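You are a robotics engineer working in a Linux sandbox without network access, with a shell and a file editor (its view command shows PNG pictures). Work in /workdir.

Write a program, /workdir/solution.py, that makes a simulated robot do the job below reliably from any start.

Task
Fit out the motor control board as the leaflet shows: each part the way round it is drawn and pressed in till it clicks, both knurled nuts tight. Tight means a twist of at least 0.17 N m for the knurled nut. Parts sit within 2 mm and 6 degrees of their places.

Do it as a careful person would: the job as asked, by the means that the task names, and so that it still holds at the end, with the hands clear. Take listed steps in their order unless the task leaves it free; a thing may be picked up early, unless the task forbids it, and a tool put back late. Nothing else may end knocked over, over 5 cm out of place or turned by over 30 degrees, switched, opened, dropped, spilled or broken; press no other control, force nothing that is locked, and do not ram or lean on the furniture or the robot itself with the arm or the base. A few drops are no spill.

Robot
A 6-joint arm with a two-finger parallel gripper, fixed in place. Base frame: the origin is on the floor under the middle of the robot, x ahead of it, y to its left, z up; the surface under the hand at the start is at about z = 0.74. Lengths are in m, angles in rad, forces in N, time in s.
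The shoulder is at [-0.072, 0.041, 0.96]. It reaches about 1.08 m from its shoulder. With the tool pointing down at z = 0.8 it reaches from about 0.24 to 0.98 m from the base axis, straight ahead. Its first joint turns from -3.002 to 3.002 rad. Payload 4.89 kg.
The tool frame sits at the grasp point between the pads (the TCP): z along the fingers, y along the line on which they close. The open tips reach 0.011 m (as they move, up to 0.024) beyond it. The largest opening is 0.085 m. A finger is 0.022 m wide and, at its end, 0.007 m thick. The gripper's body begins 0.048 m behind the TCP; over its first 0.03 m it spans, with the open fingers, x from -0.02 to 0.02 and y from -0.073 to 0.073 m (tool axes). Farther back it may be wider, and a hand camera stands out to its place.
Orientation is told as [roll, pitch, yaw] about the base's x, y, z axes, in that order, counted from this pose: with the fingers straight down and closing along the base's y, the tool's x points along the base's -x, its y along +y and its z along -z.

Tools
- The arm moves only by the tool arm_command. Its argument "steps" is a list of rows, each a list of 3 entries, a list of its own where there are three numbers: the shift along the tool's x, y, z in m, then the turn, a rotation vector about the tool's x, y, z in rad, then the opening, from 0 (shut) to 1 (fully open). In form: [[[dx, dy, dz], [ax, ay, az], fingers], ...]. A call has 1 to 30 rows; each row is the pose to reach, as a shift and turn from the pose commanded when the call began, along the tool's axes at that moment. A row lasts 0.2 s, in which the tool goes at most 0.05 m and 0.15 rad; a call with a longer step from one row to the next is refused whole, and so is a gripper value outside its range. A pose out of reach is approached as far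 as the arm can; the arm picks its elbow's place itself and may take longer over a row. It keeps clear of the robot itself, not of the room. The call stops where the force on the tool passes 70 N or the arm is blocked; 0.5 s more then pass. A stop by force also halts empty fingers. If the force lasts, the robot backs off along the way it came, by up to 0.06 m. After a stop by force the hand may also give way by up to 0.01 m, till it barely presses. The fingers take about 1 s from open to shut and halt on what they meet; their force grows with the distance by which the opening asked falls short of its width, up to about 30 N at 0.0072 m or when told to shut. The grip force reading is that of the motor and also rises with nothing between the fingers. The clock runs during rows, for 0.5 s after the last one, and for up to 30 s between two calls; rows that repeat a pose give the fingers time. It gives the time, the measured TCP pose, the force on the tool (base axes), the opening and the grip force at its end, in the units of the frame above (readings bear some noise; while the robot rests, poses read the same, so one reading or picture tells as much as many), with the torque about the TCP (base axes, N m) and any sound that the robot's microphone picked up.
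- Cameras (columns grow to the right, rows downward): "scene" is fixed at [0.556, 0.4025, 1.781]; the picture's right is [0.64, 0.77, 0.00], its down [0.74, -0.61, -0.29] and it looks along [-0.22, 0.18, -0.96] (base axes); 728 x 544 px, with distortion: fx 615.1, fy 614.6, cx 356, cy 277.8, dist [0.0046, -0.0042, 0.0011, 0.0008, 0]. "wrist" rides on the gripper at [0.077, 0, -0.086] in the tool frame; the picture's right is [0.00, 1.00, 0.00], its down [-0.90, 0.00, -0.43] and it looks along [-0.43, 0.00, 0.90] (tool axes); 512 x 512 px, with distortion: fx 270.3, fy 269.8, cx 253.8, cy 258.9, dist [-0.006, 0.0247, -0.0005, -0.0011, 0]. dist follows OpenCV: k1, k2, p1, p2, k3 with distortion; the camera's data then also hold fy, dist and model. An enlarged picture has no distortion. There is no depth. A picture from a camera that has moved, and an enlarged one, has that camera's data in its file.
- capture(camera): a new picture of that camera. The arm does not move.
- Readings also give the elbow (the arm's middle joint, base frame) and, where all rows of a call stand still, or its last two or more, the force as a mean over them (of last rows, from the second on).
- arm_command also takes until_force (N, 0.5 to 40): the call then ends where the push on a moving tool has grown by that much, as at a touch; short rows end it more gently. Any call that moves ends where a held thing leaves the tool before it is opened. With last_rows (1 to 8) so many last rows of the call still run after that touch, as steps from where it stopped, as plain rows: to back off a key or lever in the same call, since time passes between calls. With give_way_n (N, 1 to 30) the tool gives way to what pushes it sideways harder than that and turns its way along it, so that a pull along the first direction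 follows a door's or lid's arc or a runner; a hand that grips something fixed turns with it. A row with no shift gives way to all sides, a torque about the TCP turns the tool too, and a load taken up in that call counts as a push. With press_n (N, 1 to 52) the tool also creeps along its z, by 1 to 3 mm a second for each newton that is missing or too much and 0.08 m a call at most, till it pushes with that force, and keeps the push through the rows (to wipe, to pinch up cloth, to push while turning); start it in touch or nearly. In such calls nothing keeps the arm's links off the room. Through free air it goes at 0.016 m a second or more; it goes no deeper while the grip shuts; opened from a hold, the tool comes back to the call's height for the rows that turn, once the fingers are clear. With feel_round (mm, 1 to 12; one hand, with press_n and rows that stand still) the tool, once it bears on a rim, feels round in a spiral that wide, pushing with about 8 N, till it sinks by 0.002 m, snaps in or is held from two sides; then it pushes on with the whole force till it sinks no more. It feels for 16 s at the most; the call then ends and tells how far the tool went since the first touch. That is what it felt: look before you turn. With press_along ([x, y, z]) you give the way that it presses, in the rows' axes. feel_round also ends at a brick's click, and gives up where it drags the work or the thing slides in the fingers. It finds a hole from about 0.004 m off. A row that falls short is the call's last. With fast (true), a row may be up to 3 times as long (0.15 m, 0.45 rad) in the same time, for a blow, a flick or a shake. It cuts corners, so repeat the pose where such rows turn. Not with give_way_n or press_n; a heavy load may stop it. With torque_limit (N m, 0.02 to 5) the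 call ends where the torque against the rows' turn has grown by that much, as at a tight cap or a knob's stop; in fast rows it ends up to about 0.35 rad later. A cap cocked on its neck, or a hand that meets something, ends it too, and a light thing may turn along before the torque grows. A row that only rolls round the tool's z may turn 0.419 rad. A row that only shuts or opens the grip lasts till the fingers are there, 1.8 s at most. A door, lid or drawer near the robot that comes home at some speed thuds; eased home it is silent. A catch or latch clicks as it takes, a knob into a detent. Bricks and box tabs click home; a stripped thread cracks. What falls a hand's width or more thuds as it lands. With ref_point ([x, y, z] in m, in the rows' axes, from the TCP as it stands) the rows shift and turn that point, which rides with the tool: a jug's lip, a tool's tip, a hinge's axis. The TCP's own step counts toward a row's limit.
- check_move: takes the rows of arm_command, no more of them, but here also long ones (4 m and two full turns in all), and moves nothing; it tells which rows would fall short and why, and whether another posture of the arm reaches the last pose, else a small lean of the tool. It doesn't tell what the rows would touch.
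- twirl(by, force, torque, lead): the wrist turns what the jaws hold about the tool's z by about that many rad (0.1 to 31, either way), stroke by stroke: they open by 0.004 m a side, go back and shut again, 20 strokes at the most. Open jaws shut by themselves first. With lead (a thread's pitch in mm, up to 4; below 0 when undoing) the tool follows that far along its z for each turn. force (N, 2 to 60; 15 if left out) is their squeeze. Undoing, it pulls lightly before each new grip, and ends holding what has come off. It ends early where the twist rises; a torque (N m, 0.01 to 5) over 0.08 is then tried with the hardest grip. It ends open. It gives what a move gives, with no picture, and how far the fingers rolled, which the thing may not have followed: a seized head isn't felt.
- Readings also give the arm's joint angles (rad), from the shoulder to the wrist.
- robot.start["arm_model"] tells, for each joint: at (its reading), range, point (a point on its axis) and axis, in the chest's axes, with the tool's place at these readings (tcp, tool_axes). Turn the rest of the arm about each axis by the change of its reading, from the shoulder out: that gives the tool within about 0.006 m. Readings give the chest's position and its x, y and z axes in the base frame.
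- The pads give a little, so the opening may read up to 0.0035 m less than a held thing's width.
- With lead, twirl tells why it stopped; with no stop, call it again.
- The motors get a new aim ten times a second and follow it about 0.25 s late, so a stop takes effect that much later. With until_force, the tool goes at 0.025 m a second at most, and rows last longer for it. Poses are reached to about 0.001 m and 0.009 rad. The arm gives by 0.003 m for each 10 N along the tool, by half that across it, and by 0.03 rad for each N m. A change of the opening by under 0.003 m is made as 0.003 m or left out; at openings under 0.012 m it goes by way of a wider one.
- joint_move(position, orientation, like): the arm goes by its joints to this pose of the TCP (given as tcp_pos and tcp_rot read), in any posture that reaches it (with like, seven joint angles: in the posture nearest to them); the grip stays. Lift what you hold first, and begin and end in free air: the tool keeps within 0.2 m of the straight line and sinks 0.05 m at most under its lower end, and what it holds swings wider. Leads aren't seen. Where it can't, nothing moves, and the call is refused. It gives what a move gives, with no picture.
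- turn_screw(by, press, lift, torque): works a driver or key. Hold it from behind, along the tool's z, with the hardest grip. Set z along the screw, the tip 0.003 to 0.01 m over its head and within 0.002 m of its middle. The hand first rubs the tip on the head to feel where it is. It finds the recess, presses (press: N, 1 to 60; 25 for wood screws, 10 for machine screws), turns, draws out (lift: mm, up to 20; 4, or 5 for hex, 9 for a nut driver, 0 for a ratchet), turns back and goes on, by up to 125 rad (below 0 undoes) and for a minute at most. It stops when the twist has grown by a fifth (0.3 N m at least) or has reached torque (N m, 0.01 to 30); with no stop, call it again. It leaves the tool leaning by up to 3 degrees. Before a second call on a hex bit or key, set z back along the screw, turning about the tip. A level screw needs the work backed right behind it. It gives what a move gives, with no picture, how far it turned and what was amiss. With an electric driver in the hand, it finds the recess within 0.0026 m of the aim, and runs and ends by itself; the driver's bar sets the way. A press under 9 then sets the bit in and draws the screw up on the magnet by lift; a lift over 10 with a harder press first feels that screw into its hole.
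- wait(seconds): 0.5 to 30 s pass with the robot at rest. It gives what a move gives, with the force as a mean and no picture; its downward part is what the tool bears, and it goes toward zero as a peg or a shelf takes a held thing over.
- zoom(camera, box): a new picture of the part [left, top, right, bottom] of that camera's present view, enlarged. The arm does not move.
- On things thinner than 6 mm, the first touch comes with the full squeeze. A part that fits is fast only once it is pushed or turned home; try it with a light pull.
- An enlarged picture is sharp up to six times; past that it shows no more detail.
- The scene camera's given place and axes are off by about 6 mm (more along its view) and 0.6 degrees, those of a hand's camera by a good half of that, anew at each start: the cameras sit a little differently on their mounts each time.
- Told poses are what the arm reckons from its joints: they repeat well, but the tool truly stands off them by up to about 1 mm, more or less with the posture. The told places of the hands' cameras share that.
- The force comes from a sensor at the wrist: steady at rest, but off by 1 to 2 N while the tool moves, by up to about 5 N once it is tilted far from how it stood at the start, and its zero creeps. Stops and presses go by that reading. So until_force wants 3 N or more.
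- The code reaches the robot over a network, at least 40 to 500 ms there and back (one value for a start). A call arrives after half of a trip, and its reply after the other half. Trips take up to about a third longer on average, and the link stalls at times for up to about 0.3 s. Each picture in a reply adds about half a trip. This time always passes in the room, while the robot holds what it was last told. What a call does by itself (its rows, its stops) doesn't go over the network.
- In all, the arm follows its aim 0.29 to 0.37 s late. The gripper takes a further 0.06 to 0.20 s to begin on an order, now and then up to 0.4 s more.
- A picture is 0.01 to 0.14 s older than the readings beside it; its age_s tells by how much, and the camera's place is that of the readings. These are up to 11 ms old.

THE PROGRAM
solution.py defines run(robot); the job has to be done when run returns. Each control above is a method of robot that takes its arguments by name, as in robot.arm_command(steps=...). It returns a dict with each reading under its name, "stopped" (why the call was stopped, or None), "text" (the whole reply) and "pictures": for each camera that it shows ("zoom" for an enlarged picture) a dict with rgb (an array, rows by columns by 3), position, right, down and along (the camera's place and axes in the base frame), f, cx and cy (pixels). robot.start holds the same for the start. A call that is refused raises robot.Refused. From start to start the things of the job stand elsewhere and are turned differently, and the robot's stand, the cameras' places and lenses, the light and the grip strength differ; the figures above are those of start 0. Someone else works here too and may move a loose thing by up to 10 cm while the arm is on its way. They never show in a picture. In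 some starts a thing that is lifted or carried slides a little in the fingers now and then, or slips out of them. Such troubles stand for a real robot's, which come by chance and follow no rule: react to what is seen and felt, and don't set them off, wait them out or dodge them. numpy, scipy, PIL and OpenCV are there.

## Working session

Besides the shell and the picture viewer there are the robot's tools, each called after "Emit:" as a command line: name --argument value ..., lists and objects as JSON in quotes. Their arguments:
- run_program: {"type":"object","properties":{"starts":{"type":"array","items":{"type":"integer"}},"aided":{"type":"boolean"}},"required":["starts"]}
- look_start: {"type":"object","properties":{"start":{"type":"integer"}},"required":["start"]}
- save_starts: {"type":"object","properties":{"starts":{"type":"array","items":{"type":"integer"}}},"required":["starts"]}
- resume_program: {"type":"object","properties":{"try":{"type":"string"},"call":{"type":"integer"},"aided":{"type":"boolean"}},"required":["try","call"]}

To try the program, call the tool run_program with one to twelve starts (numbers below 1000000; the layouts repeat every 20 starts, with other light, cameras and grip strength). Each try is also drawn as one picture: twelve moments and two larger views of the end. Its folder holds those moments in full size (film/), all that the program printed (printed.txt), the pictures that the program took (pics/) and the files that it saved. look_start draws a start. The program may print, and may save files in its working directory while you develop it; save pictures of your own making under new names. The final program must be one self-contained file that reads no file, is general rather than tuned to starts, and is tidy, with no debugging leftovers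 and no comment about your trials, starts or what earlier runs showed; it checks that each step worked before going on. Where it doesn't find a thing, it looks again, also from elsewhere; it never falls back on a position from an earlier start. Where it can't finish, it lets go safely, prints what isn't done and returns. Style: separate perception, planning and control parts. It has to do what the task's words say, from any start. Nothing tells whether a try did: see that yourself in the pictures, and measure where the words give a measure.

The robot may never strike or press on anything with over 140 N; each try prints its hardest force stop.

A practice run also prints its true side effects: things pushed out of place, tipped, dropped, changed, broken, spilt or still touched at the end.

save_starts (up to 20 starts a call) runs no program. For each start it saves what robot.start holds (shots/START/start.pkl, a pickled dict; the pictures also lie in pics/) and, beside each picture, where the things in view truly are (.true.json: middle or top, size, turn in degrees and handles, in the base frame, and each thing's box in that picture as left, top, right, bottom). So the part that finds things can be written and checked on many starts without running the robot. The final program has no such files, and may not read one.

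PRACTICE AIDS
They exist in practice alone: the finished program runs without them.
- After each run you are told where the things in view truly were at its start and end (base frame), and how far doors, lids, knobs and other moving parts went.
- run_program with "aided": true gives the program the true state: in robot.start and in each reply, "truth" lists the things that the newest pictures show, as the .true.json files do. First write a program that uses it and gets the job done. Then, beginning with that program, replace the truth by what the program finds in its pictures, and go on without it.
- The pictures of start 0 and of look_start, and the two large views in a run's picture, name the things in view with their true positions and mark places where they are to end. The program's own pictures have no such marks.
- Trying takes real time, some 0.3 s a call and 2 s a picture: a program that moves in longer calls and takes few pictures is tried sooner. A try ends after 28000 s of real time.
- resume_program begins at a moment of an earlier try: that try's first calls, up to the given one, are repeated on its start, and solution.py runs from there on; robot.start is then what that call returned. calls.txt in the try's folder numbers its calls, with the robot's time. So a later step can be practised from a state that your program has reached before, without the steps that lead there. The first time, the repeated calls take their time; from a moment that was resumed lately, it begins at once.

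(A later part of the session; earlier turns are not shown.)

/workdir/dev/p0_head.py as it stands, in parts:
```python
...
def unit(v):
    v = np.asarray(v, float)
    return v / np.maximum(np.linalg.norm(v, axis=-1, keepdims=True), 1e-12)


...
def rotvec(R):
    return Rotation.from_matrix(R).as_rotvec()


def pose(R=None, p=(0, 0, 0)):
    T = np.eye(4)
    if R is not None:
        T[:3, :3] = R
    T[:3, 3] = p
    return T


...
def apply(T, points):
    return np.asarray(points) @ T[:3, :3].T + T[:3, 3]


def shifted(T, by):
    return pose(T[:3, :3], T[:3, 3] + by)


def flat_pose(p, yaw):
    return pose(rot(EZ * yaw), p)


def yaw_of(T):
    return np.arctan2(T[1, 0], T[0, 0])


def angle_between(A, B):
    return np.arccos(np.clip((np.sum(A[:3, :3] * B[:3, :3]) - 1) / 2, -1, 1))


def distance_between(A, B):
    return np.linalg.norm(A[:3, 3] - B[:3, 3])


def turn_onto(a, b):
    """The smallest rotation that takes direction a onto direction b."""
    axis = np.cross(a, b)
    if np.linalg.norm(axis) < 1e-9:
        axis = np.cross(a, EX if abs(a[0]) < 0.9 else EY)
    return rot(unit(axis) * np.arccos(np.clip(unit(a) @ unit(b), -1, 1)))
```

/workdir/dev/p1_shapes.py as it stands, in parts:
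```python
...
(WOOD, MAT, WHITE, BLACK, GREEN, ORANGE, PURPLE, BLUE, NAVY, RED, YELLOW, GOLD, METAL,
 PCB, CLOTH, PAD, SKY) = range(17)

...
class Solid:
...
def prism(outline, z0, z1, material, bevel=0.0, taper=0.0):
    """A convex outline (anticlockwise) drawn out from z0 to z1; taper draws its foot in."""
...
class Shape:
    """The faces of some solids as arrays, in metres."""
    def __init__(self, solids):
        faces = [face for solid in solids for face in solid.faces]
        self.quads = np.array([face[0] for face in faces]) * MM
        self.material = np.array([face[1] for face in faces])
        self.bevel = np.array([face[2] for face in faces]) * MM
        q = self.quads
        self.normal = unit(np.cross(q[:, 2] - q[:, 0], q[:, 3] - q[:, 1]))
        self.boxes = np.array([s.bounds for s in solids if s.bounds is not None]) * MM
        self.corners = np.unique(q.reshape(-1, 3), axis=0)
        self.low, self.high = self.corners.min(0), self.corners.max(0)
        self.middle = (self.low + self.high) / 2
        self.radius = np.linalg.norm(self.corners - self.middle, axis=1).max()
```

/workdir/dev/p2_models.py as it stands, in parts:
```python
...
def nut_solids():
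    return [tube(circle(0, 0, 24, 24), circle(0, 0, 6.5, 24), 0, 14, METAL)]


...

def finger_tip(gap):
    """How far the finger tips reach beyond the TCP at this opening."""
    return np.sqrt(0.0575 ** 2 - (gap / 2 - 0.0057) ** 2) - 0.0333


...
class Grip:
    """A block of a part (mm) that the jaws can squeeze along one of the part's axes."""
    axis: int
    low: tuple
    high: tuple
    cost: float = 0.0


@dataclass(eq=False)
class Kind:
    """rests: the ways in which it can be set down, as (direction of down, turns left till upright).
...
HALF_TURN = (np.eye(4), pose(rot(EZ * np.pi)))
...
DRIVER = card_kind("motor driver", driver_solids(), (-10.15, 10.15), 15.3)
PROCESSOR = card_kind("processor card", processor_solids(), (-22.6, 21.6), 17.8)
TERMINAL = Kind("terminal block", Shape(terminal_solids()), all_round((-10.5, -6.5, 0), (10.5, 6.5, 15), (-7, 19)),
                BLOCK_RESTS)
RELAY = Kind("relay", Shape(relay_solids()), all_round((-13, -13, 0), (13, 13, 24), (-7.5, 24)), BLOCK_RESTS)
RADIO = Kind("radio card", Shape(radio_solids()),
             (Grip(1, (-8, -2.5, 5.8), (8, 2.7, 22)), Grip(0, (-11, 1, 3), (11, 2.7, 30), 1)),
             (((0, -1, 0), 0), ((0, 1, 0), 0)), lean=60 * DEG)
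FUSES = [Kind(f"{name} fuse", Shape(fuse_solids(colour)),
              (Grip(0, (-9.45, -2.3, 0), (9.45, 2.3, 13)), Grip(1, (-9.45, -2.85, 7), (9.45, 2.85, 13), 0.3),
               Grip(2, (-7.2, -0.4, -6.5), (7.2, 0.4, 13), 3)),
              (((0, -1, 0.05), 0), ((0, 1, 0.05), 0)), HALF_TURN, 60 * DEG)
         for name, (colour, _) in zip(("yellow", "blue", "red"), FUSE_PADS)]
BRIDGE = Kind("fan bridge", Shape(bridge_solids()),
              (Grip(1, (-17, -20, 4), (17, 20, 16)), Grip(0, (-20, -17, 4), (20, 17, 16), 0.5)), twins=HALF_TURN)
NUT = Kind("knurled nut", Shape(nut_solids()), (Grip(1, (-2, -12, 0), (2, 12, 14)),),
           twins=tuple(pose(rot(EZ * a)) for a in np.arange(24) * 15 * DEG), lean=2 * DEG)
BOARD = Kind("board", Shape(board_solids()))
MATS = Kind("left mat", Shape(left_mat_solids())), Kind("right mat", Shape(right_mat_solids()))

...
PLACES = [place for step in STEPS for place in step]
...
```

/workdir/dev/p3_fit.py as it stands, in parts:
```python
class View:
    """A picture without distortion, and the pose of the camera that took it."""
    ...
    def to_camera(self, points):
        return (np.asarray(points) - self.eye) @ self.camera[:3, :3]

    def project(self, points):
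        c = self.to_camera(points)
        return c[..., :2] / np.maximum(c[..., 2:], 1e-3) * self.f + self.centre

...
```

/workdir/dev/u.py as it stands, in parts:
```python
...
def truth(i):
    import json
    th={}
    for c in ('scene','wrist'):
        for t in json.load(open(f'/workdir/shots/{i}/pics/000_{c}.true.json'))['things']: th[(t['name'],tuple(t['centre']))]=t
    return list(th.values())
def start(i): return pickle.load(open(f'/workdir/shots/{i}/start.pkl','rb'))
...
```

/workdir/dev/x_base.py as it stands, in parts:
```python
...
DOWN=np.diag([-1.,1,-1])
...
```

```bash
cd /workdir/dev
cat > p5_space.py <<'EOF'


# ======================================================================================
# Planning: the arm's reach, what is in its way, and how to take and turn a part.
# ======================================================================================

SHOULDER_POINT = np.array([0.06, 0.0, 0.96])
UPPER_ARM, FOREARM, SIDE_OFFSET, WRIST_OFFSET, HAND_LENGTH = 0.425, 0.392, 0.134, 0.1, 0.242
JOINT_LOW = np.array([-2.9, -1.6, 0.2, -1.1, 0.3, -3.0])
JOINT_HIGH = np.array([2.9, 1.9, 2.8, 4.7, 2.85, 3.0])
FULL_GAP = 0.0852


def arm_posture(tools):
    """For each tool pose the joint angles (nan where out of reach) and boxes round wrist and forearm."""
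    x, y, z = tools[:, :3, :3].transpose(2, 0, 1)
    wrist = tools[:, :3, 3] - HAND_LENGTH * z
    w = wrist - SHOULDER_POINT
    radius = np.maximum(np.hypot(w[:, 0], w[:, 1]), 0.15)
    pan = np.arctan2(w[:, 1], w[:, 0]) - np.arcsin(SIDE_OFFSET / radius)
    out = np.c_[np.cos(pan), np.sin(pan), 0 * pan]
    side = np.cross(EZ, out)
    pitch = np.arctan2(-np.sum(z * out, 1), -z[:, 2])
    link = out * np.cos(pitch)[:, None] - EZ * np.sin(pitch)[:, None]
    u = np.sqrt(radius ** 2 - SIDE_OFFSET ** 2) - WRIST_OFFSET * np.cos(pitch)
    v = w[:, 2] + WRIST_OFFSET * np.sin(pitch)
    bend = np.arccos(np.clip((u * u + v * v - UPPER_ARM ** 2 - FOREARM ** 2) / (2 * UPPER_ARM * FOREARM), -1, 1))
    lift = np.arctan2(u, v) - np.arctan2(FOREARM * np.sin(bend), UPPER_ARM + FOREARM * np.cos(bend))
    joints = np.c_[pan, lift, bend, lift + bend - pitch, np.arccos(np.clip(np.sum(z * side, 1), -1, 1)),
                   np.arctan2(np.sum(link * y, 1), -np.sum(link * x, 1))]

    fore = out * np.sin(lift + bend)[:, None] + EZ * np.cos(lift + bend)[:, None]
    knuckle = wrist - WRIST_OFFSET * link
    boxes = Boxes(np.stack([wrist - 0.05 * link, knuckle - 0.09 * side, knuckle - 0.127 * side - 0.2 * fore], 1),
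                  np.stack([np.stack([a, b, np.cross(a, b)], -1) for a, b in ((link, z), (side, link), (fore, side))], 1),
                  np.array([[0.115, 0.052, 0.052], [0.105, 0.052, 0.052], [0.2, 0.055, 0.055]]))
    camera = tools[:, None, :3, 3] + 0.08 * x[:, None] - 0.102 * z[:, None]
    folded = boxes.distance(camera)[:, 1:].min(1) < 0.025
    joints[folded | (radius < 0.25) | np.any((joints < JOINT_LOW) | (joints > JOINT_HIGH), 1)] = np.nan
    return joints, boxes


class Boxes:
    """Oriented boxes: centres (..., n, 3), axes (..., n, 3, 3) and half sizes (n, 3)."""

    def __init__(self, centre, axes, half):
        self.centre, self.axes, self.half = centre, axes, half

    @staticmethod
    def of(bounds, grow=0.0):
        bounds = np.asarray(bounds, float).reshape(-1, 2, 3)
        return Boxes(bounds.mean(1), np.tile(np.eye(3), (len(bounds), 1, 1)), np.ptp(bounds, axis=1) / 2 + grow)

    def __add__(self, other):
        return Boxes(np.concatenate([self.centre, other.centre], -2), np.concatenate([self.axes, other.axes], -3),
                     np.concatenate([self.half, other.half]))

    def __getitem__(self, which):
        return Boxes(self.centre[..., which, :], self.axes[..., which, :, :], self.half[which])

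    def at(self, T):
        R = T[..., None, :3, :3]
        return Boxes((R @ self.centre[..., None])[..., 0] + T[..., None, :3, 3], R @ self.axes, self.half)

    def extent(self):
        return (np.abs(self.axes) @ self.half[..., None])[..., 0]

    def lowest(self):
        return (self.centre - self.extent())[..., 2].min(-1)

    def distance(self, point):
        local = ((point - self.centre)[..., None, :] @ self.axes)[..., 0, :]
        return np.linalg.norm(np.maximum(np.abs(local) - self.half, 0), axis=-1)

    def cut(self, start, ends):
        """Whether the line from start to each of the ends passes through a box."""
        origin = ((start - self.centre)[:, None] @ self.axes)[:, 0]
        step = np.einsum("ki,nij->knj", ends - start, self.axes) + 1e-12
        a, b = (-self.half - origin) / step, (self.half - origin) / step
        return np.any(np.minimum(a, b).max(-1).clip(0) < np.maximum(a, b).min(-1).clip(None, 1), -1)

    def clearance(self, fixed, most):
        """For each of k placings of these boxes the gap to the fixed boxes, up to the most of interest."""
        gap = np.full(len(self.centre), float(most))
        reach = self.extent() + most
        low, high = (self.centre - reach).min((0, 1)), (self.centre + reach).max((0, 1))
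        extent = fixed.extent()
        near = np.all((fixed.centre + extent > low) & (fixed.centre - extent < high), 1)
        fixed, extent = fixed[near], extent[near]
        close = True
        for axis in range(3):
            apart = np.abs(self.centre[..., axis, None] - fixed.centre[:, axis])
            close = close & (apart < reach[..., axis, None] + extent[:, axis])
        k, i, j = np.nonzero(close)
        A = self.axes[k, i].transpose(0, 2, 1)
        R, t = A @ fixed.axes[j], A @ (fixed.centre[j] - self.centre[k, i])[..., None]
        S, a, b = np.abs(R), self.half[i][:, :, None], fixed.half[j][:, None, :]
        p, q = [1, 2, 0], [2, 0, 1]
        crossed = (np.abs(t[:, q] * R[:, p] - t[:, p] * R[:, q]) - a[:, p] * S[:, q] - a[:, q] * S[:, p]
                   - b[..., p] * S[..., q] - b[..., q] * S[..., p] - 1e-6) / np.sqrt(np.maximum(1 - R * R, 1e-6))
        faces = np.maximum(np.abs(t[..., 0]) - a[..., 0] - (S * b).sum(2), np.abs((t * R).sum(1)) - b[:, 0] - (S * a).sum(1))
        np.minimum.at(gap, k, np.maximum(faces.max(1), np.where(S < 0.9999, crossed, -1).max((1, 2))))
        return gap


def finger_boxes(gap, narrowest=None):
    """The pads and their backs over a stroke from gap to narrowest, in the tool's frame."""
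    inner = gap if narrowest is None else narrowest
    g, tip = gap / MM / 2, finger_tip(np.clip(0.0114, inner, gap)) / MM
    boxes = Boxes.of([])
    for s in (-1, 1):
        boxes += Boxes.of(np.array([[-11, s * inner / MM / 2, tip - 39], [11, s * (g + 8), tip],
                                    [-7.5, s * g, tip - 40], [7.5, s * (g + 14), tip - 6]]) * MM)
        boxes += Boxes(np.array([[0, s * (g + 16.2), tip - 28]]) * MM, rot(EX * s * 0.378)[None],
                       np.array([[7.5, 6, 21]]) * MM)
    return boxes


def palm_boxes(gap):
    """The links, the gripper's body and the camera, with some room to spare."""
    g, tip = gap / MM / 2, finger_tip(gap) / MM
    wide = max(g + 32, 63)
    return Boxes.of(np.array([
        [-15, -g - 32, tip - 61], [15, g + 32, tip - 37], [-22, -wide, -102], [22, wide, tip - 58],
        [-41, -45, -190], [41, 45, -94], [-46, -46, -295], [46, 46, -150], [-41, -45, -100], [41, 45, -80],
        [-59, -21, -125], [-30, 21, -80], [30, -17, -124], [101, 17, -80]]) * MM)


def hand_boxes(gap, narrowest=None):
    return finger_boxes(gap, narrowest) + palm_boxes(gap)


class Space:
    """What the arm has to keep clear of."""

    def __init__(self, world, without=()):
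        self.floor = world.table
        self.boxes = world.clutter
        for thing in world.things():
            if thing not in without:
                self.boxes += Boxes.of(thing.kind.shape.boxes, thing.doubt).at(thing.T)

    def room(self, tools, hand, most=10 * MM):
        """The gap round hand and arm at each tool pose; negative where they collide or cannot reach."""
        tools = np.reshape(tools, (-1, 4, 4))
        joints, arm = arm_posture(tools)
        gap = np.full(len(tools), -1.0)
        reached = np.flatnonzero(~np.isnan(joints[:, 0]))
        for part in np.array_split(reached, len(reached) // 100 + 1) if len(reached) else ():
            boxes = hand.at(tools[part]) + Boxes(arm.centre[part], arm.axes[part], arm.half)
            gap[part] = np.minimum(boxes.lowest() - self.floor, boxes.clearance(self.boxes, most))
        return gap


def swing_and_spin(T):
    """A tool's orientation as a lean (rotation vector) after a spin about the vertical."""
    swing = turn_onto(-EZ, T[:3, 2])
    return rotvec(swing), yaw_of(swing.T @ T[:3, :3] @ DOWN)


def line(A, B, step=0.04, turn=0.12):
    """Poses on the straight way from A to B, without A."""
    spin = rotvec(B[:3, :3] @ A[:3, :3].T)
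    n = int(np.ceil(max(distance_between(A, B) / step, np.linalg.norm(spin) / turn, 0.5)))
    return [pose(rot(spin * s) @ A[:3, :3], A[:3, 3] + s * (B - A)[:3, 3]) for s in np.arange(1, n + 1) / n]


def leg(A, B):
    """Poses from A to B that spin the hand the way round that its last joint allows."""
    (lean_a, spin_a), (lean_b, spin_b) = swing_and_spin(A), swing_and_spin(B)
    joints = arm_posture(np.array([A, B]))[0]
    wanted = np.nan_to_num(np.diff(joints[:, 0] - joints[:, 5])[0])
    spin = wanted + (spin_b - spin_a - wanted + np.pi) % (2 * np.pi) - np.pi
    turn = abs(spin) + np.linalg.norm(lean_b - lean_a)
    n = 3 * int(np.ceil(max(distance_between(A, B) / 0.045, turn / 0.14, 0.5)))
    return [pose(rot(lean_a + s * (lean_b - lean_a)) @ rot(EZ * (spin_a + s * spin)) @ DOWN,
                 A[:3, 3] + s * (B - A)[:3, 3]) for s in np.arange(1, n + 1) / n]


def detours(A, B, floor):
    """Lists of poses to pass on the way from A to B, the simplest first."""
    def raised(T, height, inward=0.0, upright=False):
        p = T[:3, 3] - inward * unit((T[:3, 3] - SHOULDER_POINT) * [1, 1, 0])
        R = rot(EZ * swing_and_spin(T)[1]) @ DOWN if upright else T[:3, :3]
        return pose(R, [p[0], p[1], max(p[2], floor + height)])

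    yield []
    for inward, height in itertools.product((0, 0.06, 0.15), (0.08, 0.12, 0.17, 0.25)):
        a, b = raised(A, height, inward), raised(B, height, inward)
        yield from ([a], [b], [a, b])
        if inward:
            yield [raised(A, height), a, b, raised(B, height)]
    for inward, height in itertools.product((0.1, 0.2, 0.3), (0.14, 0.25)):
        a, b = raised(A, height, inward, True), raised(B, height, inward, True)
        middle = raised(shifted(A, (B - A)[:3, 3] / 2), height, inward, True)
        yield from ([middle], [a, b], [raised(A, 0.1), a, b, raised(B, 0.1)],
                    [raised(A, height, inward), a, middle, b, raised(B, height, inward)])


def plan_way(space, A, B, hand, margin=12 * MM):
    """A list of poses, one for each row, that leads from A to B without touching anything."""
    ends = space.room(np.array([A, B]), hand, margin) - 1 * MM
    for vias in detours(A, B, space.floor):
        stops = [A] + vias + [B]
        if np.any(space.room(np.array(stops), hand, margin)[1:-1] < min(ends.min(), 0)):
            continue
        legs = [leg(a, b) for a, b in zip(stops, stops[1:]) if not np.allclose(a, b)] or [[B] * 3]
        poses = np.concatenate(legs)
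        away = [np.linalg.norm(poses[:, :3, 3] - T[:3, 3], axis=1) + 0.1 * np.linalg.norm(poses[:, :3, :3] - T[:3, :3], axis=(1, 2))
                for T in (A, B)]
        needed = np.minimum(ends[0] + 0.15 * away[0], ends[1] + 0.15 * away[1]).clip(None, margin - 1 * MM)
        joints = arm_posture(poses)[0]
        if np.all(space.room(poses, hand, margin) >= needed) and not np.any(np.abs(np.diff(joints, axis=0)) > 0.5):
            return [T for poses in legs for T in poses[2::3] + poses[-1:]]
    return None


def plan_look(space, mount, tool, point, distance, taken=(), leans=(33,), hand=None):
    """A tool pose from which the hand camera sees a point, from another side than the views taken."""
    sights = np.array([rot(EZ * a) @ rot(EY * lean * DEG) @ -EZ
                       for lean in {*leans, 5, 20, 47} for a in np.arange(0, 360, 90 if lean < 10 else 20) * DEG])
    turns = np.array([rot(EZ * a) @ rot(EY * -pitch * DEG) @ DOWN
                      for a in swing_and_spin(tool)[1] + np.arange(0, 360, 20) * DEG for pitch in (-35, -18, 0, 15, 30, 45)])
    lean = np.arccos(-sights[:, 2])
    cost = 2 * np.abs(lean[:, None] - np.array(leans) * DEG).min(1)
    for eye in taken:
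        cost += 3 * np.maximum(55 * DEG - np.arccos(np.clip(sights @ unit(point - eye), -1, 1)), 0)
    cost += 3 * space.boxes.cut(point + 4 * MM * EZ, point - distance * sights)
    seen = np.einsum("si,tij->stj", sights, turns @ mount[:3, :3])
    x, y = seen[..., 0] / seen[..., 2], seen[..., 1] / seen[..., 2]
    frame = 0.3 if distance > 0.26 else 0.62
    s, t = np.nonzero((seen[..., 2] > 0) & (np.abs(x) < np.where(y < 0, frame, 0.1)) & (y > -frame) & (y < 0.1))
    turned = np.arccos(np.clip((np.sum(turns * tool[:3, :3], (1, 2)) - 1) / 2, -1, 1))
    cost = cost[s] + 0.25 * turned[t] + 0.3 * np.hypot(x, y)[s, t]
    for farther in (1, 1.2, 1.5):
        tools = np.tile(np.eye(4), (len(s), 1, 1))
        tools[:, :3, :3] = turns[t]
        tools[:, :3, 3] = point - farther * distance * sights[s] - turns[t] @ mount[:3, 3]
        order = np.argsort(cost + np.linalg.norm(tools[:, :3, 3] - tool[:3, 3], axis=1))
        for part in np.array_split(order, len(order) // 60 + 1):
            free = space.room(tools[part], hand or hand_boxes(FULL_GAP), 20 * MM) > 18 * MM
            if free.any():
                return tools[part[free.argmax()]]
    return None
EOF
```

```text
(no output)
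```

```bash
cd /workdir/dev
python3 - <<'EOF'
s=open('p2_models.py').read()
s=s.replace("""    cost: float = 0.0

""","""    cost: float = 0.0
    spin: float = 0.0

""",1)
s=s.replace("""               Grip(2, (-7.2, -0.4, -6.5), (7.2, 0.4, 13), 3)),
              (((0, -1, 0.05), 0), ((0, 1, 0.05), 0)), HALF_TURN, 60 * DEG)""","""               Grip(1, (-7.2, -0.35, -6.5), (7.2, 0.35, 0), 2), Grip(2, (-7.2, -0.6, -6.5), (7.2, 0.6, 13), 3)),
              (((0, -1, -0.05), 0), ((0, 1, -0.05), 0), ((0, 0, 1), 1)), HALF_TURN, 60 * DEG)""")
s=s.replace("""Shape(nut_solids()), (Grip(1, (-2, -12, 0), (2, 12, 14)),),
           twins=tuple(pose(rot(EZ * a)) for a in np.arange(24) * 15 * DEG), lean=2 * DEG)""","""Shape(nut_solids()),
           tuple(Grip(1, (-3, -12, 0), (3, 12, 14), spin=a * DEG) for a in range(0, 180, 30)),
           twins=tuple(pose(rot(EZ * a * DEG)) for a in range(0, 360, 45)), lean=1 * DEG)""")
open('p2_models.py','w').write(s)
EOF
cat > p6_grasp.py <<'EOF'


STAND_OFF = 55 * MM
HOVER = 26 * MM


@dataclass
class Move:
    """How to take a part and where to put it: into its place, or down on the table the better way up."""
    hold: np.ndarray
    width: float
    opening: float
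    back: np.ndarray
    goal: np.ndarray
    fits: bool
    turns_left: int
    cost: float


def lean_of(tools):
    return np.arccos(np.clip(-tools[..., 2, 2], -1, 1))


def crowding(gap):
    """The cost of having so little room."""
    return 0.25 * np.maximum(4 - gap / MM, 0) + 0.05 * np.maximum(8 - gap / MM, 0) + np.where(gap < 0.5 * MM, np.inf, 0)


def holds_on(shape, grip, T):
    """Tool poses in the part's frame that put the pads on a grip from above, and their costs."""
    low, high = np.array(grip.low) * MM, np.array(grip.high) * MM
    middle, size = (low + high) / 2, high - low
    closing, u, v = np.roll(np.eye(3), -grip.axis, 0)
    spin = pose(rot(EZ * grip.spin))
    width, narrow = size @ closing, min(size @ u, size @ v)
    share = (np.arange(7) - 3) / 7
    patch = (share[:, None, None] * size * u + share[:, None] * size * v).reshape(-1, 3)
    step = 1 * MM if narrow < 6 * MM else 2 * MM
    deep, aside = (g.ravel() for g in np.meshgrid(np.arange(-8 * MM, 13 * MM, step), np.arange(-12 * MM, 13 * MM, 2 * step)))
    holds, costs = [], []
    for angle, y in itertools.product(np.arange(0, 360, 5) * DEG, (closing, -closing)):
        z = u * np.cos(angle) + v * np.sin(angle)
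        x = np.cross(y, z)
        if ((T @ spin)[:3, :3] @ z)[2] > -np.cos(62 * DEG):
            continue
        inside = np.minimum(deep[:, None] - patch @ z, 11 * MM - np.abs(patch @ x - aside[:, None]))
        covered = np.clip(inside / (1.5 * MM), 0, 1).mean(1)
        area = covered * (size @ u) * (size @ v) / MM ** 2
        good = area > min(6, 0.3 * (size @ u) * (size @ v) / MM ** 2)
        batch = np.tile(pose(np.c_[x, y, z]), (good.sum(), 1, 1))
        batch[:, :3, 3] = middle + np.outer(deep[good] - finger_tip(width), z) + np.outer(aside[good], x)
        holds.append(batch)
        costs.append((grip.cost + 20 / (8 + area) + 0.6 * (1 - covered) + 0.02 * np.abs(aside) / MM)[good])
    if not holds:
        return np.zeros((0, 4, 4)), np.zeros(0), width
    holds, costs = np.concatenate(holds), np.concatenate(costs)
    bounds = shape.boxes[:, :, grip.axis]
    proud = (bounds[:, 0] < low[grip.axis] - 0.4 * MM) | (bounds[:, 1] > high[grip.axis] + 0.4 * MM)
    free = palm_boxes(width)[:1].at(holds).clearance(Boxes.of(shape.boxes), 1 * MM) > 0
    if proud.any():
        free &= finger_boxes(width + 8 * MM, width)[[0, 1, 3, 4]].at(holds).clearance(Boxes.of(shape.boxes[proud]), 2 * MM) > 1.4 * MM
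    return spin @ holds[free], costs[free], width


def rest_pose(shape, down, spot, yaw):
    R = rot(EZ * yaw) @ turn_onto(unit(down), -EZ)
    middle = R @ shape.middle
    return pose(R, spot - [middle[0], middle[1], (shape.corners @ R.T)[:, 2].min()])


class MovePlanner:
    """Finds the next move that brings one part nearer to its place."""

    def __init__(self, world, thing, place, spots, shunned=()):
        self.kind, self.spots, self.shunned = thing.kind, spots, shunned
        self.space = Space(world, [thing])
        self.places = [] if place is None else [place @ twin for twin in self.kind.twins]
        self.start = thing.T
        self.prospects = {}

    def plan(self):
        return self._best(self.start, self.shunned, True)

    def _options(self, T, shunned):
        """Rows of (cost, hold, width, opening, goal); goal is a place's number, or -1 less a rest's."""
        rows, shape = [], self.kind.shape
        for grip in self.kind.grips:
            holds, costs, width = holds_on(shape, grip, T)
            hand = hand_boxes(width + 5 * MM, width)
            keep = hand.at(T @ holds).lowest() > self.space.floor + 0.5 * MM
            holds, costs = holds[keep], costs[keep]
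            costs = costs + 0.4 * lean_of(T @ holds) + 0.3 * np.abs((T @ holds)[:, 2, 1]) / 0.2
            for other in shunned:
                costs += 1.5 * (np.sum(holds[:, :3, :3] * other[:3, :3], (1, 2)) > 2.9)
            ends = []
            for n, place in enumerate(self.places):
                lean = lean_of(place @ holds)
                camera_low = np.maximum(-(place @ holds)[:, 2, 0], 0)
                ends.append((n, np.where(lean <= self.kind.lean, 1.5 * lean + 2 * camera_low, np.inf)))
            for n, (down, left) in enumerate(self.kind.rests):
                tools = rest_pose(shape, down, np.zeros(3), 0) @ holds
                spare = np.minimum(hand.at(tools).lowest() - 0.5 * MM, 8 * MM)
                ends.append((-1 - n, 6 * (1 + left) + 0.4 * lean_of(tools) + crowding(spare)))
            for goal, extra in ends:
                for spare, tight in ((10 * MM, 0), (6 * MM, 0.5), (3.5 * MM, 1.2)):
                    able = np.isfinite(extra)
                    if able.any():
                        rows.append((costs[able] + extra[able] + tight, holds[able], width, width + spare, goal))
        return rows

    def _best(self, T, shunned, look_ahead):
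        queue = []
        for costs, holds, width, opening, goal in self._options(T, shunned):
            order = np.argsort(costs)
            queue += [(costs[part], holds, part, width, opening, goal) for part in np.array_split(order, len(order) // 120 + 1)]
        best = None
        for costs, holds, part, width, opening, goal in sorted(queue, key=lambda row: row[0][0]):
            limit = np.inf if best is None else best.cost - (0.15 if look_ahead else 2)
            if costs[0] > limit:
                break
            holds, hand = holds[part], hand_boxes(opening, width)
            checks = [(T, hand, True)]
            if goal >= 0:
                release = hand_boxes(width + 5 * MM, width)
                checks += [(self.places[goal], release, True)]
                checks += [(shifted(self.places[goal], up * EZ), release, False) for up in (10 * MM, HOVER)]
            for where, boxes, counts in checks:
                alive = costs < limit
                if alive.any():
                    extra = crowding(self.space.room(where @ holds[alive], boxes, 8 * MM))
                    costs[alive] += extra if counts else np.where(np.isinf(extra), np.inf, 0)
            for i in np.argsort(costs)[:3]:
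                move = costs[i] < limit and self._complete(T, holds[i], width, opening, goal, costs[i], look_ahead)
                if move:
                    best = move
                    break
        return best

    def _complete(self, T, hold, width, opening, goal, cost, look_ahead):
        """Adds the way in and out, and for a set-down the spot, to a hold that is clear where the part lies."""
        tool, hand = T @ hold, hand_boxes(opening)
        outward = unit((tool[:3, 3] - SHOULDER_POINT) * [1, 1, 0])
        ways = [EZ, unit(EZ - tool[:3, 2]), -tool[:3, 2], unit(EZ - 0.6 * outward)]
        steps = np.array([3, 7, 13, 22, 36, STAND_OFF / MM]) * MM
        room = [np.min(self.space.room([shifted(tool, way * s) for s in steps], hand) - 0.1 * steps) for way in ways]
        way = int(np.argmax(np.minimum(room, 2 * MM) - 0.2 * MM * np.arange(len(ways))))
        if room[way] < 0 or np.any(self.space.room([shifted(tool, EZ * s) for s in steps[:4]], hand_boxes(width)) < 0):
            return None
        if goal >= 0:
            return Move(hold, width, opening, ways[way], self.places[goal], True, -1, cost)
        down, left = self.kind.rests[-1 - goal]
        target = self._set_down(hold, width, down, left) if look_ahead else T
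        return None if target is None else Move(hold, width, opening, ways[way], target, False, left, cost)

    def _set_down(self, hold, width, down, left):
        """A free spot and heading at which the part can be let go and its next move is easy."""
        hand, found = hand_boxes(width + 8 * MM, width), []
        for n, spot in enumerate(self.spots):
            rests = np.array([rest_pose(self.kind.shape, down, spot, yaw * DEG) for yaw in range(0, 360, 30)])
            tools = rests @ hold
            aloft = tools + pose(np.zeros((3, 3)), HOVER * EZ) * [[1], [1], [1], [0]]
            free = (self.space.room(tools, hand) > 0.5 * MM) & (self.space.room(aloft, hand, 25 * MM) > 20 * MM)
            free &= Boxes.of(self.kind.shape.boxes).at(rests).clearance(self.space.boxes, 40 * MM) > 30 * MM
            outward = unit((spot - SHOULDER_POINT) * [1, 1, 0])
            for k in sorted(np.flatnonzero(free), key=lambda k: -abs(tools[k, :3, 1] @ outward))[:4]:
                key = (tuple(down), n, k)
                if self.places and key not in self.prospects:
                    self.prospects[key] = self._best(rests[k], (), False)
                after = self.prospects.get(key)
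                if not self.places or (after and after.turns_left < left):
                    return rests[k]
                found.append(rests[k])
            if len(found) >= 8:
                break
        return None
EOF
cat > p7_arm.py <<'EOF'


# ======================================================================================
# Control: the arm, the cameras and the order of the work.
# ======================================================================================

MOUNT = pose(np.array([[0, -0.9025, -0.4307], [1, 0, 0], [0, -0.4307, 0.9025]]) @ np.diag([1, 1, 1]), (0.077, 0, -0.087))


class Trouble(Exception):
    """A step did not go as it should; the caller tries it another way."""


class Arm:
    """Moves the tool along lists of poses and keeps track of where it is."""

    def __init__(self, robot):
        self.robot, self.reading = robot, robot.start
        self.tool, self.opening = self.measured(), FULL_GAP
        self.sounds = []

    def measured(self):
        return pose(Rotation.from_euler("xyz", self.reading["tcp_rot"]).as_matrix() @ DOWN, self.reading["tcp_pos"])

    @property
    def gap(self):
        return self.reading["finger_gap"]

    @property
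    def force(self):
        return np.array(self.reading["contact_force"])

    def note(self, reading):
        self.reading = reading
        return reading["stopped"]

    def follow(self, poses, **options):
        """Runs through the poses; returns why the robot stopped early, or None."""
        for first in range(0, len(poses), 30):
            part = poses[first:first + 30]
            local = inv(self.tool) @ np.array(part)
            steps = [[T[:3, 3].tolist(), rotvec(T[:3, :3]).tolist(), self.opening / FULL_GAP] for T in local]
            stopped = self.note(self.robot.arm_command(steps=steps, **options))
            astray = distance_between(self.measured(), part[-1]) > 4 * MM or angle_between(self.measured(), part[-1]) > 0.03
            self.tool = self.measured() if stopped or astray else part[-1]
            if stopped or astray:
                return stopped or "the arm fell short"
        return None

    def glide(self, target, step=0.02, settle=1, **options):
        return self.follow(line(self.tool, target, step) + [target] * settle, **options)

    def set_gap(self, opening):
        self.opening = min(max(opening, 0.0), FULL_GAP)
        self.follow([self.tool] * 3)
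EOF
cat > t_world.py <<'EOF'

@dataclass(eq=False)
class Thing:
    kind: Kind
    T: np.ndarray
    doubt: float = 0.0

class World:
    def __init__(s): s.table=.74; s.clutter=Boxes.of([]); s.all=[]
    def things(s): return s.all
EOF
cat > t_leaf.py <<'EOF'
def leaflet_solids():
    return []
EOF
cat > t_plan.py <<'EOF'
import time
for f in 'p0_head p1_shapes p2_models t_colour0 p3_fit p5_space p6_grasp t_world'.split(): exec(open(f'/workdir/dev/{f}.py').read())
np.set_printoptions(precision=3,suppress=True,linewidth=160)
w=World(); B=Thing(BOARD,flat_pose([.638,.335,.74],-np.pi/2)); w.all=[B,Thing(MATS[0],B.T@pose(p=[-.245,.01,0])),Thing(MATS[1],B.T@pose(p=[.245,.01,0]))]
spots=[apply(B.T,[x,y,0]) for y in(-.2,-.16) for x in(0,-.1,.1)]
for kind,down in((DRIVER,(0,0,1)),(DRIVER,(0,1,.14)),(TERMINAL,(0,1,0)),(FUSES[0],(0,1,-.05)),(FUSES[2],(0,0,1)),(RELAY,(1,0,0)),(PROCESSOR,(0,1,.245)),(NUT,(0,0,-1)),(BRIDGE,(0,0,-1)),(RADIO,(0,1,0))):
    t=Thing(kind,rest_pose(kind.shape,down,np.array([.45,.5,.74]),1.)); place=B.T@[p for k,p in PLACES if k is kind][0]
    for i in range(4):
        t0=time.time(); m=MovePlanner(w,t,place,spots).plan()
        if m is None: print(kind.name,None,time.time()-t0); break
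        a,b=t.T@m.hold,m.goal@m.hold
        print(kind.name,'%.1fs'%(time.time()-t0),'w %.1f %.1f'%(m.width*1e3,m.opening*1e3),'tip',apply(m.hold,[0,0,finger_tip(m.width)])*1e3,'lean %.0f %.0f'%(np.sign(a[2,0])*lean_of(a)/DEG,np.sign(b[2,0])*lean_of(b)/DEG),m.fits,m.turns_left,'%.2f'%m.cost,m.back)
        if m.fits: break
        t.T=m.goal
EOF
python3 t_plan.py
```

```text
motor driver 0.6s w 20.3 30.3 tip [0.    7.176 6.226] lean -20 62 False 1 14.24 [0. 0. 1.]
motor driver 0.5s w 12.0 22.0 tip [1.5   5.635 9.507] lean -48 50 False 0 9.11 [0. 0. 1.]
motor driver 0.3s w 12.0 22.0 tip [1.5 0.  6. ] lean 0 0 True -1 0.43 [0. 0. 1.]
motor driver 0.5s w 12.0 22.0 tip [ 1.5   -8.7    7.922] lean 58 -40 False 0 9.10 [0. 0. 1.]
motor driver 0.3s w 12.0 22.0 tip [1.5 0.  6. ] lean -0 -0 True -1 0.43 [0. 0. 1.]
terminal block 0.2s w 21.0 31.0 tip [ 0.    -1.813  8.345] lean -25 65 False 0 7.86 [0. 0. 1.]
terminal block 0.1s w 13.0 23.0 tip [0.  0.  5.5] lean -0 -0 True -1 0.56 [0. 0. 1.]
yellow fuse 0.1s w 18.9 28.9 tip [ 0.    -6.525  4.941] lean -47 40 True -1 4.60 [0. 0. 1.]
red fuse None 4.829082012176514
relay 0.3s w 26.0 36.0 tip [ 0.  0. 12.] lean -25 65 False 0 7.07 [0. 0. 1.]
relay 0.1s w 26.0 36.0 tip [ 0. -0. 10.] lean -0 -0 True -1 0.43 [0. 0. 1.]
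processor card 0.6s w 12.0 22.0 tip [ 1.5   -8.485  7.172] lean 59 -45 False 0 9.20 [0. 0. 1.]
processor card 0.3s w 12.0 22.0 tip [1.5 0.  6. ] lean -0 -0 True -1 0.41 [0. 0. 1.]
knurled nut 0.2s w 24.0 34.0 tip [0. 0. 5.] lean 0 0 True -1 0.76 [0. 0. 1.]
fan bridge 0.1s w 40.0 50.0 tip [0. 0. 8.] lean 0 0 True -1 0.47 [0. 0. 1.]
radio card None 0.04476284980773926
```

```bash
cd /workdir/dev
python3 - <<'EOF'
s=open('p2_models.py').read()
s=s.replace('''def finger_tip(gap):''','''def leaflet_solids():
    """A card folded like a tent; its front foot runs along x through the origin."""
    tent = prism(np.array([[0, 0], [138, 0], [276, 0], [138, 265]]), -210, 210, CARD)
    return [Solid([(q[:, [2, 0, 1]], m, bevel) for q, m, bevel in tent.faces])]


def finger_tip(gap):''')
s=s.replace('''MATS = Kind''','''LEAFLET = Kind("leaflet", Shape(leaflet_solids()))
MATS = Kind''')
open('p2_models.py','w').write(s)
s=open('p1_shapes.py').read()
s=s.replace("PCB, CLOTH, PAD, SKY) = range(17)","PCB, CLOTH, PAD, SKY, CARD) = range(18)")
s=s.replace("self.boxes = np.array([s.bounds for s in solids if s.bounds is not None]) * MM","self.boxes = np.reshape([s.bounds for s in solids if s.bounds is not None], (-1, 2, 3)) * MM")
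open('p1_shapes.py','w').write(s)
s=open('p5_space.py').read()
s=s.replace('''class Space:''','''def leaflet_boxes():
    """The tent with the stand behind it, and the wall beyond."""
    slope = rot(EX * -np.arctan2(138, 265))
    face = Boxes.of(np.array([[-210, 0, -120], [210, 150, 300]]) * MM).at(pose(slope))
    return face + Boxes.of(np.array([[-210, 138, 0], [210, 290, 265], [-1500, 400, 0], [1500, 500, 1000]]) * MM)


class Space:''')
s=s.replace('''            if thing not in without:
                self.boxes +=''','''            if thing.kind is LEAFLET:
                boxes = leaflet_boxes().at(thing.T)
                self.boxes += Boxes(boxes.centre, boxes.axes, boxes.half + thing.doubt)
            elif thing not in without:
                self.boxes +=''')
open('p5_space.py','w').write(s)
s=open('p6_grasp.py').read()
s=s.replace("0.4 * lean_of(T @ holds)","0.7 * lean_of(T @ holds) ** 2").replace("0.4 * lean_of(tools)","0.7 * lean_of(tools) ** 2")
open('p6_grasp.py','w').write(s)
s=open('p7_arm.py').read()
s=s.replace("MOUNT = pose(np.array([[0, -0.9025, -0.4307], [1, 0, 0], [0, -0.4307, 0.9025]]) @ np.diag([1, 1, 1]), (0.077, 0, -0.087))","MOUNT = pose(rot(EY * -0.4453) @ rot(EZ * np.pi / 2), (0.077, 0, -0.087))")
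open('p7_arm.py','w').write(s)
EOF
cat > x5.py <<'EOF'

import pickle
def run(robot):
    arm=Arm(robot); log=[]; w=World(); truth={}
    def absorb(r):
        for t in r.get('truth',[]): truth[(t['name'],tuple(t['centre']))]=t
    absorb(robot.start)
    def shoot(point,radius,tag,box=None):
        v=View(np.zeros((512,512,3),np.uint8),arm.tool@MOUNT,270.3,253.8,258.9)
        if box is None:
            h=int(np.clip(radius*270.3/v.to_camera(point)[2],43,256)); u=np.clip(np.round(v.project(point)),h,512-h).astype(int)
            box=[int(u[0]-h),int(u[1]-h),int(u[0]+h),int(u[1]+h)]
        r=robot.zoom(camera='wrist',box=box); p=r['pictures']['zoom']; absorb(r)
        U,_,V=np.linalg.svd(np.c_[p['right'],p['down'],p['along']]); told=pose(U@V,p['position'])@inv(MOUNT)
        log.append(dict(tag=tag,gap=arm.gap,planned=arm.tool.copy(),told=told,pic={k:v for k,v in p.items() if k!='rgb'}))
        arm.tool=told
        return told@MOUNT[:,3]
    def go(T):
        way=plan_way(Space(w),arm.tool,T,hand_boxes(FULL_GAP))
        if way is None: print('no way'); return False
        s=arm.follow(way+[T])
        if s: print('stopped',s)
        return True
    def look(point,dist,taken,leans):
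        T=plan_look(Space(w),MOUNT,arm.tool,point,dist,taken,leans)
        if T is None: print('no look',point); return False
        return go(T)
    b=[t for t in truth.values() if 'chassis' in t['name']][0]; B=flat_pose([*b['centre'][:2],.74],b['yaw']*DEG)
    rad=[t for t in truth.values() if 'radio' in t['name']]
    if rad: A=flat_pose([*rad[0]['centre'][:2],.74],np.round(rad[0]['yaw']/45)*45*DEG)@pose(p=[-.055,-.067,0])
    else: A=B@pose(p=[-.245,.01,0]); print('no radio')
    w.all=[Thing(BOARD,B),Thing(MATS[0],A),Thing(MATS[1],A@pose(p=[.49,0,0])),Thing(LEAFLET,A@pose(p=[.2575,.143,0]),.02)]
    w.clutter=Boxes.of([[-.6,-.4,0],[.9,.3,.035],[-.5,-.3,0],[-.2,.2,.08]]).at(A)
    taken=[]
    for k in range(4):
        c=apply(B,[0,0,.02])
        if look(c,.25,taken,(25,)): taken.append(shoot(c,.115,'board')[:3])
    for gap in (FULL_GAP,.05):
        arm.set_gap(gap); arm.follow([arm.tool]*2)
        for s in(-1,1): shoot(apply(arm.tool,[0,s*(gap/2+.003),finger_tip(gap)-.018]),.028,'pad')
    arm.set_gap(FULL_GAP)
    for x,y in ((-.1,-.13),(-.1,.06),(.14,.06),(.14,-.13),(.38,-.13),(.38,.06),(.62,.06),(.62,-.13)):
        c=apply(A,[x,y,0])
        if look(c,.3,[],(10,)): shoot(c,0,'wide',[0,0,512,512])
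    todo=[t for t in truth.values() if 'chassis' not in t['name']]
    print(len(todo),[t['name'] for t in todo if 'nut' in t['name']])
    while todo:
        t=min(todo,key=lambda t:np.linalg.norm(np.array(t['centre'])-arm.tool[:3,3])); todo.remove(t)
        c=np.array(t['centre']); taken=[]
        for k in range(3):
            if look(c,.24 if 'bridge' in t['name'] else .19,taken,(33,)): taken.append(shoot(c,.095 if 'bridge' in t['name'] else .038,t)[:3])
    pickle.dump((log,list(truth.values())),open('log.pkl','wb'))
    print('clock',arm.reading['clock'])
EOF
cat > mk.sh <<'EOF'
#!/bin/bash
cd /workdir/dev; for f in "$@"; do cat $f.py; done > /workdir/solution.py
EOF
chmod +x mk.sh; ./mk.sh p0_head p1_shapes p2_models t_colour0 p3_fit p5_space p6_grasp t_world p7_arm x5
cat > fake.py <<'EOF'
import sys,time; sys.path.insert(0,'/workdir'); sys.path.insert(0,'/workdir/dev')
import solution as S, numpy as np, u
class R:
    def __init__(s,i):
        s.start=u.start(i); s.start['truth']=u.truth(i); s.T=S.Arm(s).tool; s.t=0; s.n=0
    def arm_command(s,steps,**k):
        prev=np.eye(4)
        for d,a,g in steps:
            T=S.pose(S.rot(a),d); assert S.distance_between(T,prev)<.05 and S.angle_between(T,prev)<.15; prev=T
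        s.T=s.T@prev; s.t+=.5+.2*len(steps); s.n+=1
        return dict(stopped=None,tcp_pos=s.T[:3,3],tcp_rot=S.Rotation.from_matrix(s.T[:3,:3]@S.DOWN).as_euler('xyz'),finger_gap=g*.0852,clock=s.t)
    def zoom(s,camera,box):
        C=s.T@S.MOUNT; return dict(pictures=dict(zoom=dict(position=C[:3,3],right=C[:3,0],down=C[:3,1],along=C[:3,2])))
for i in map(int,sys.argv[1:]):
    t=time.time(); r=R(i); S.run(r); print(i,r.n,time.time()-t)
EOF
cd /tmp; python3 -c "
import sys; sys.path.insert(0,'/workdir'); import solution as S; print(S.MOUNT)"; python3 /workdir/dev/fake.py 0 5 15 11 7 4
```

```text
[[ 5.52610532e-17 -9.02481487e-01 -4.30728644e-01  7.70000000e-02]
 [ 1.00000000e+00  6.12323400e-17  0.00000000e+00  0.00000000e+00]
 [ 2.63745228e-17 -4.30728644e-01  9.02481487e-01 -8.70000000e-02]
 [ 0.00000000e+00  0.00000000e+00  0.00000000e+00  1.00000000e+00]]
15 []
clock 161.90000000000012
0 67 0.7497620582580566
15 []
clock 168.50000000000009
5 67 1.0067827701568604
15 []
clock 169.7000000000001
15 67 1.027620792388916
15 []
clock 148.10000000000005
11 63 0.9337670803070068
15 []
clock 183.4000000000001
7 70 0.7544167041778564
15 []
clock 175.50000000000009
4 67 0.8163552284240723
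```

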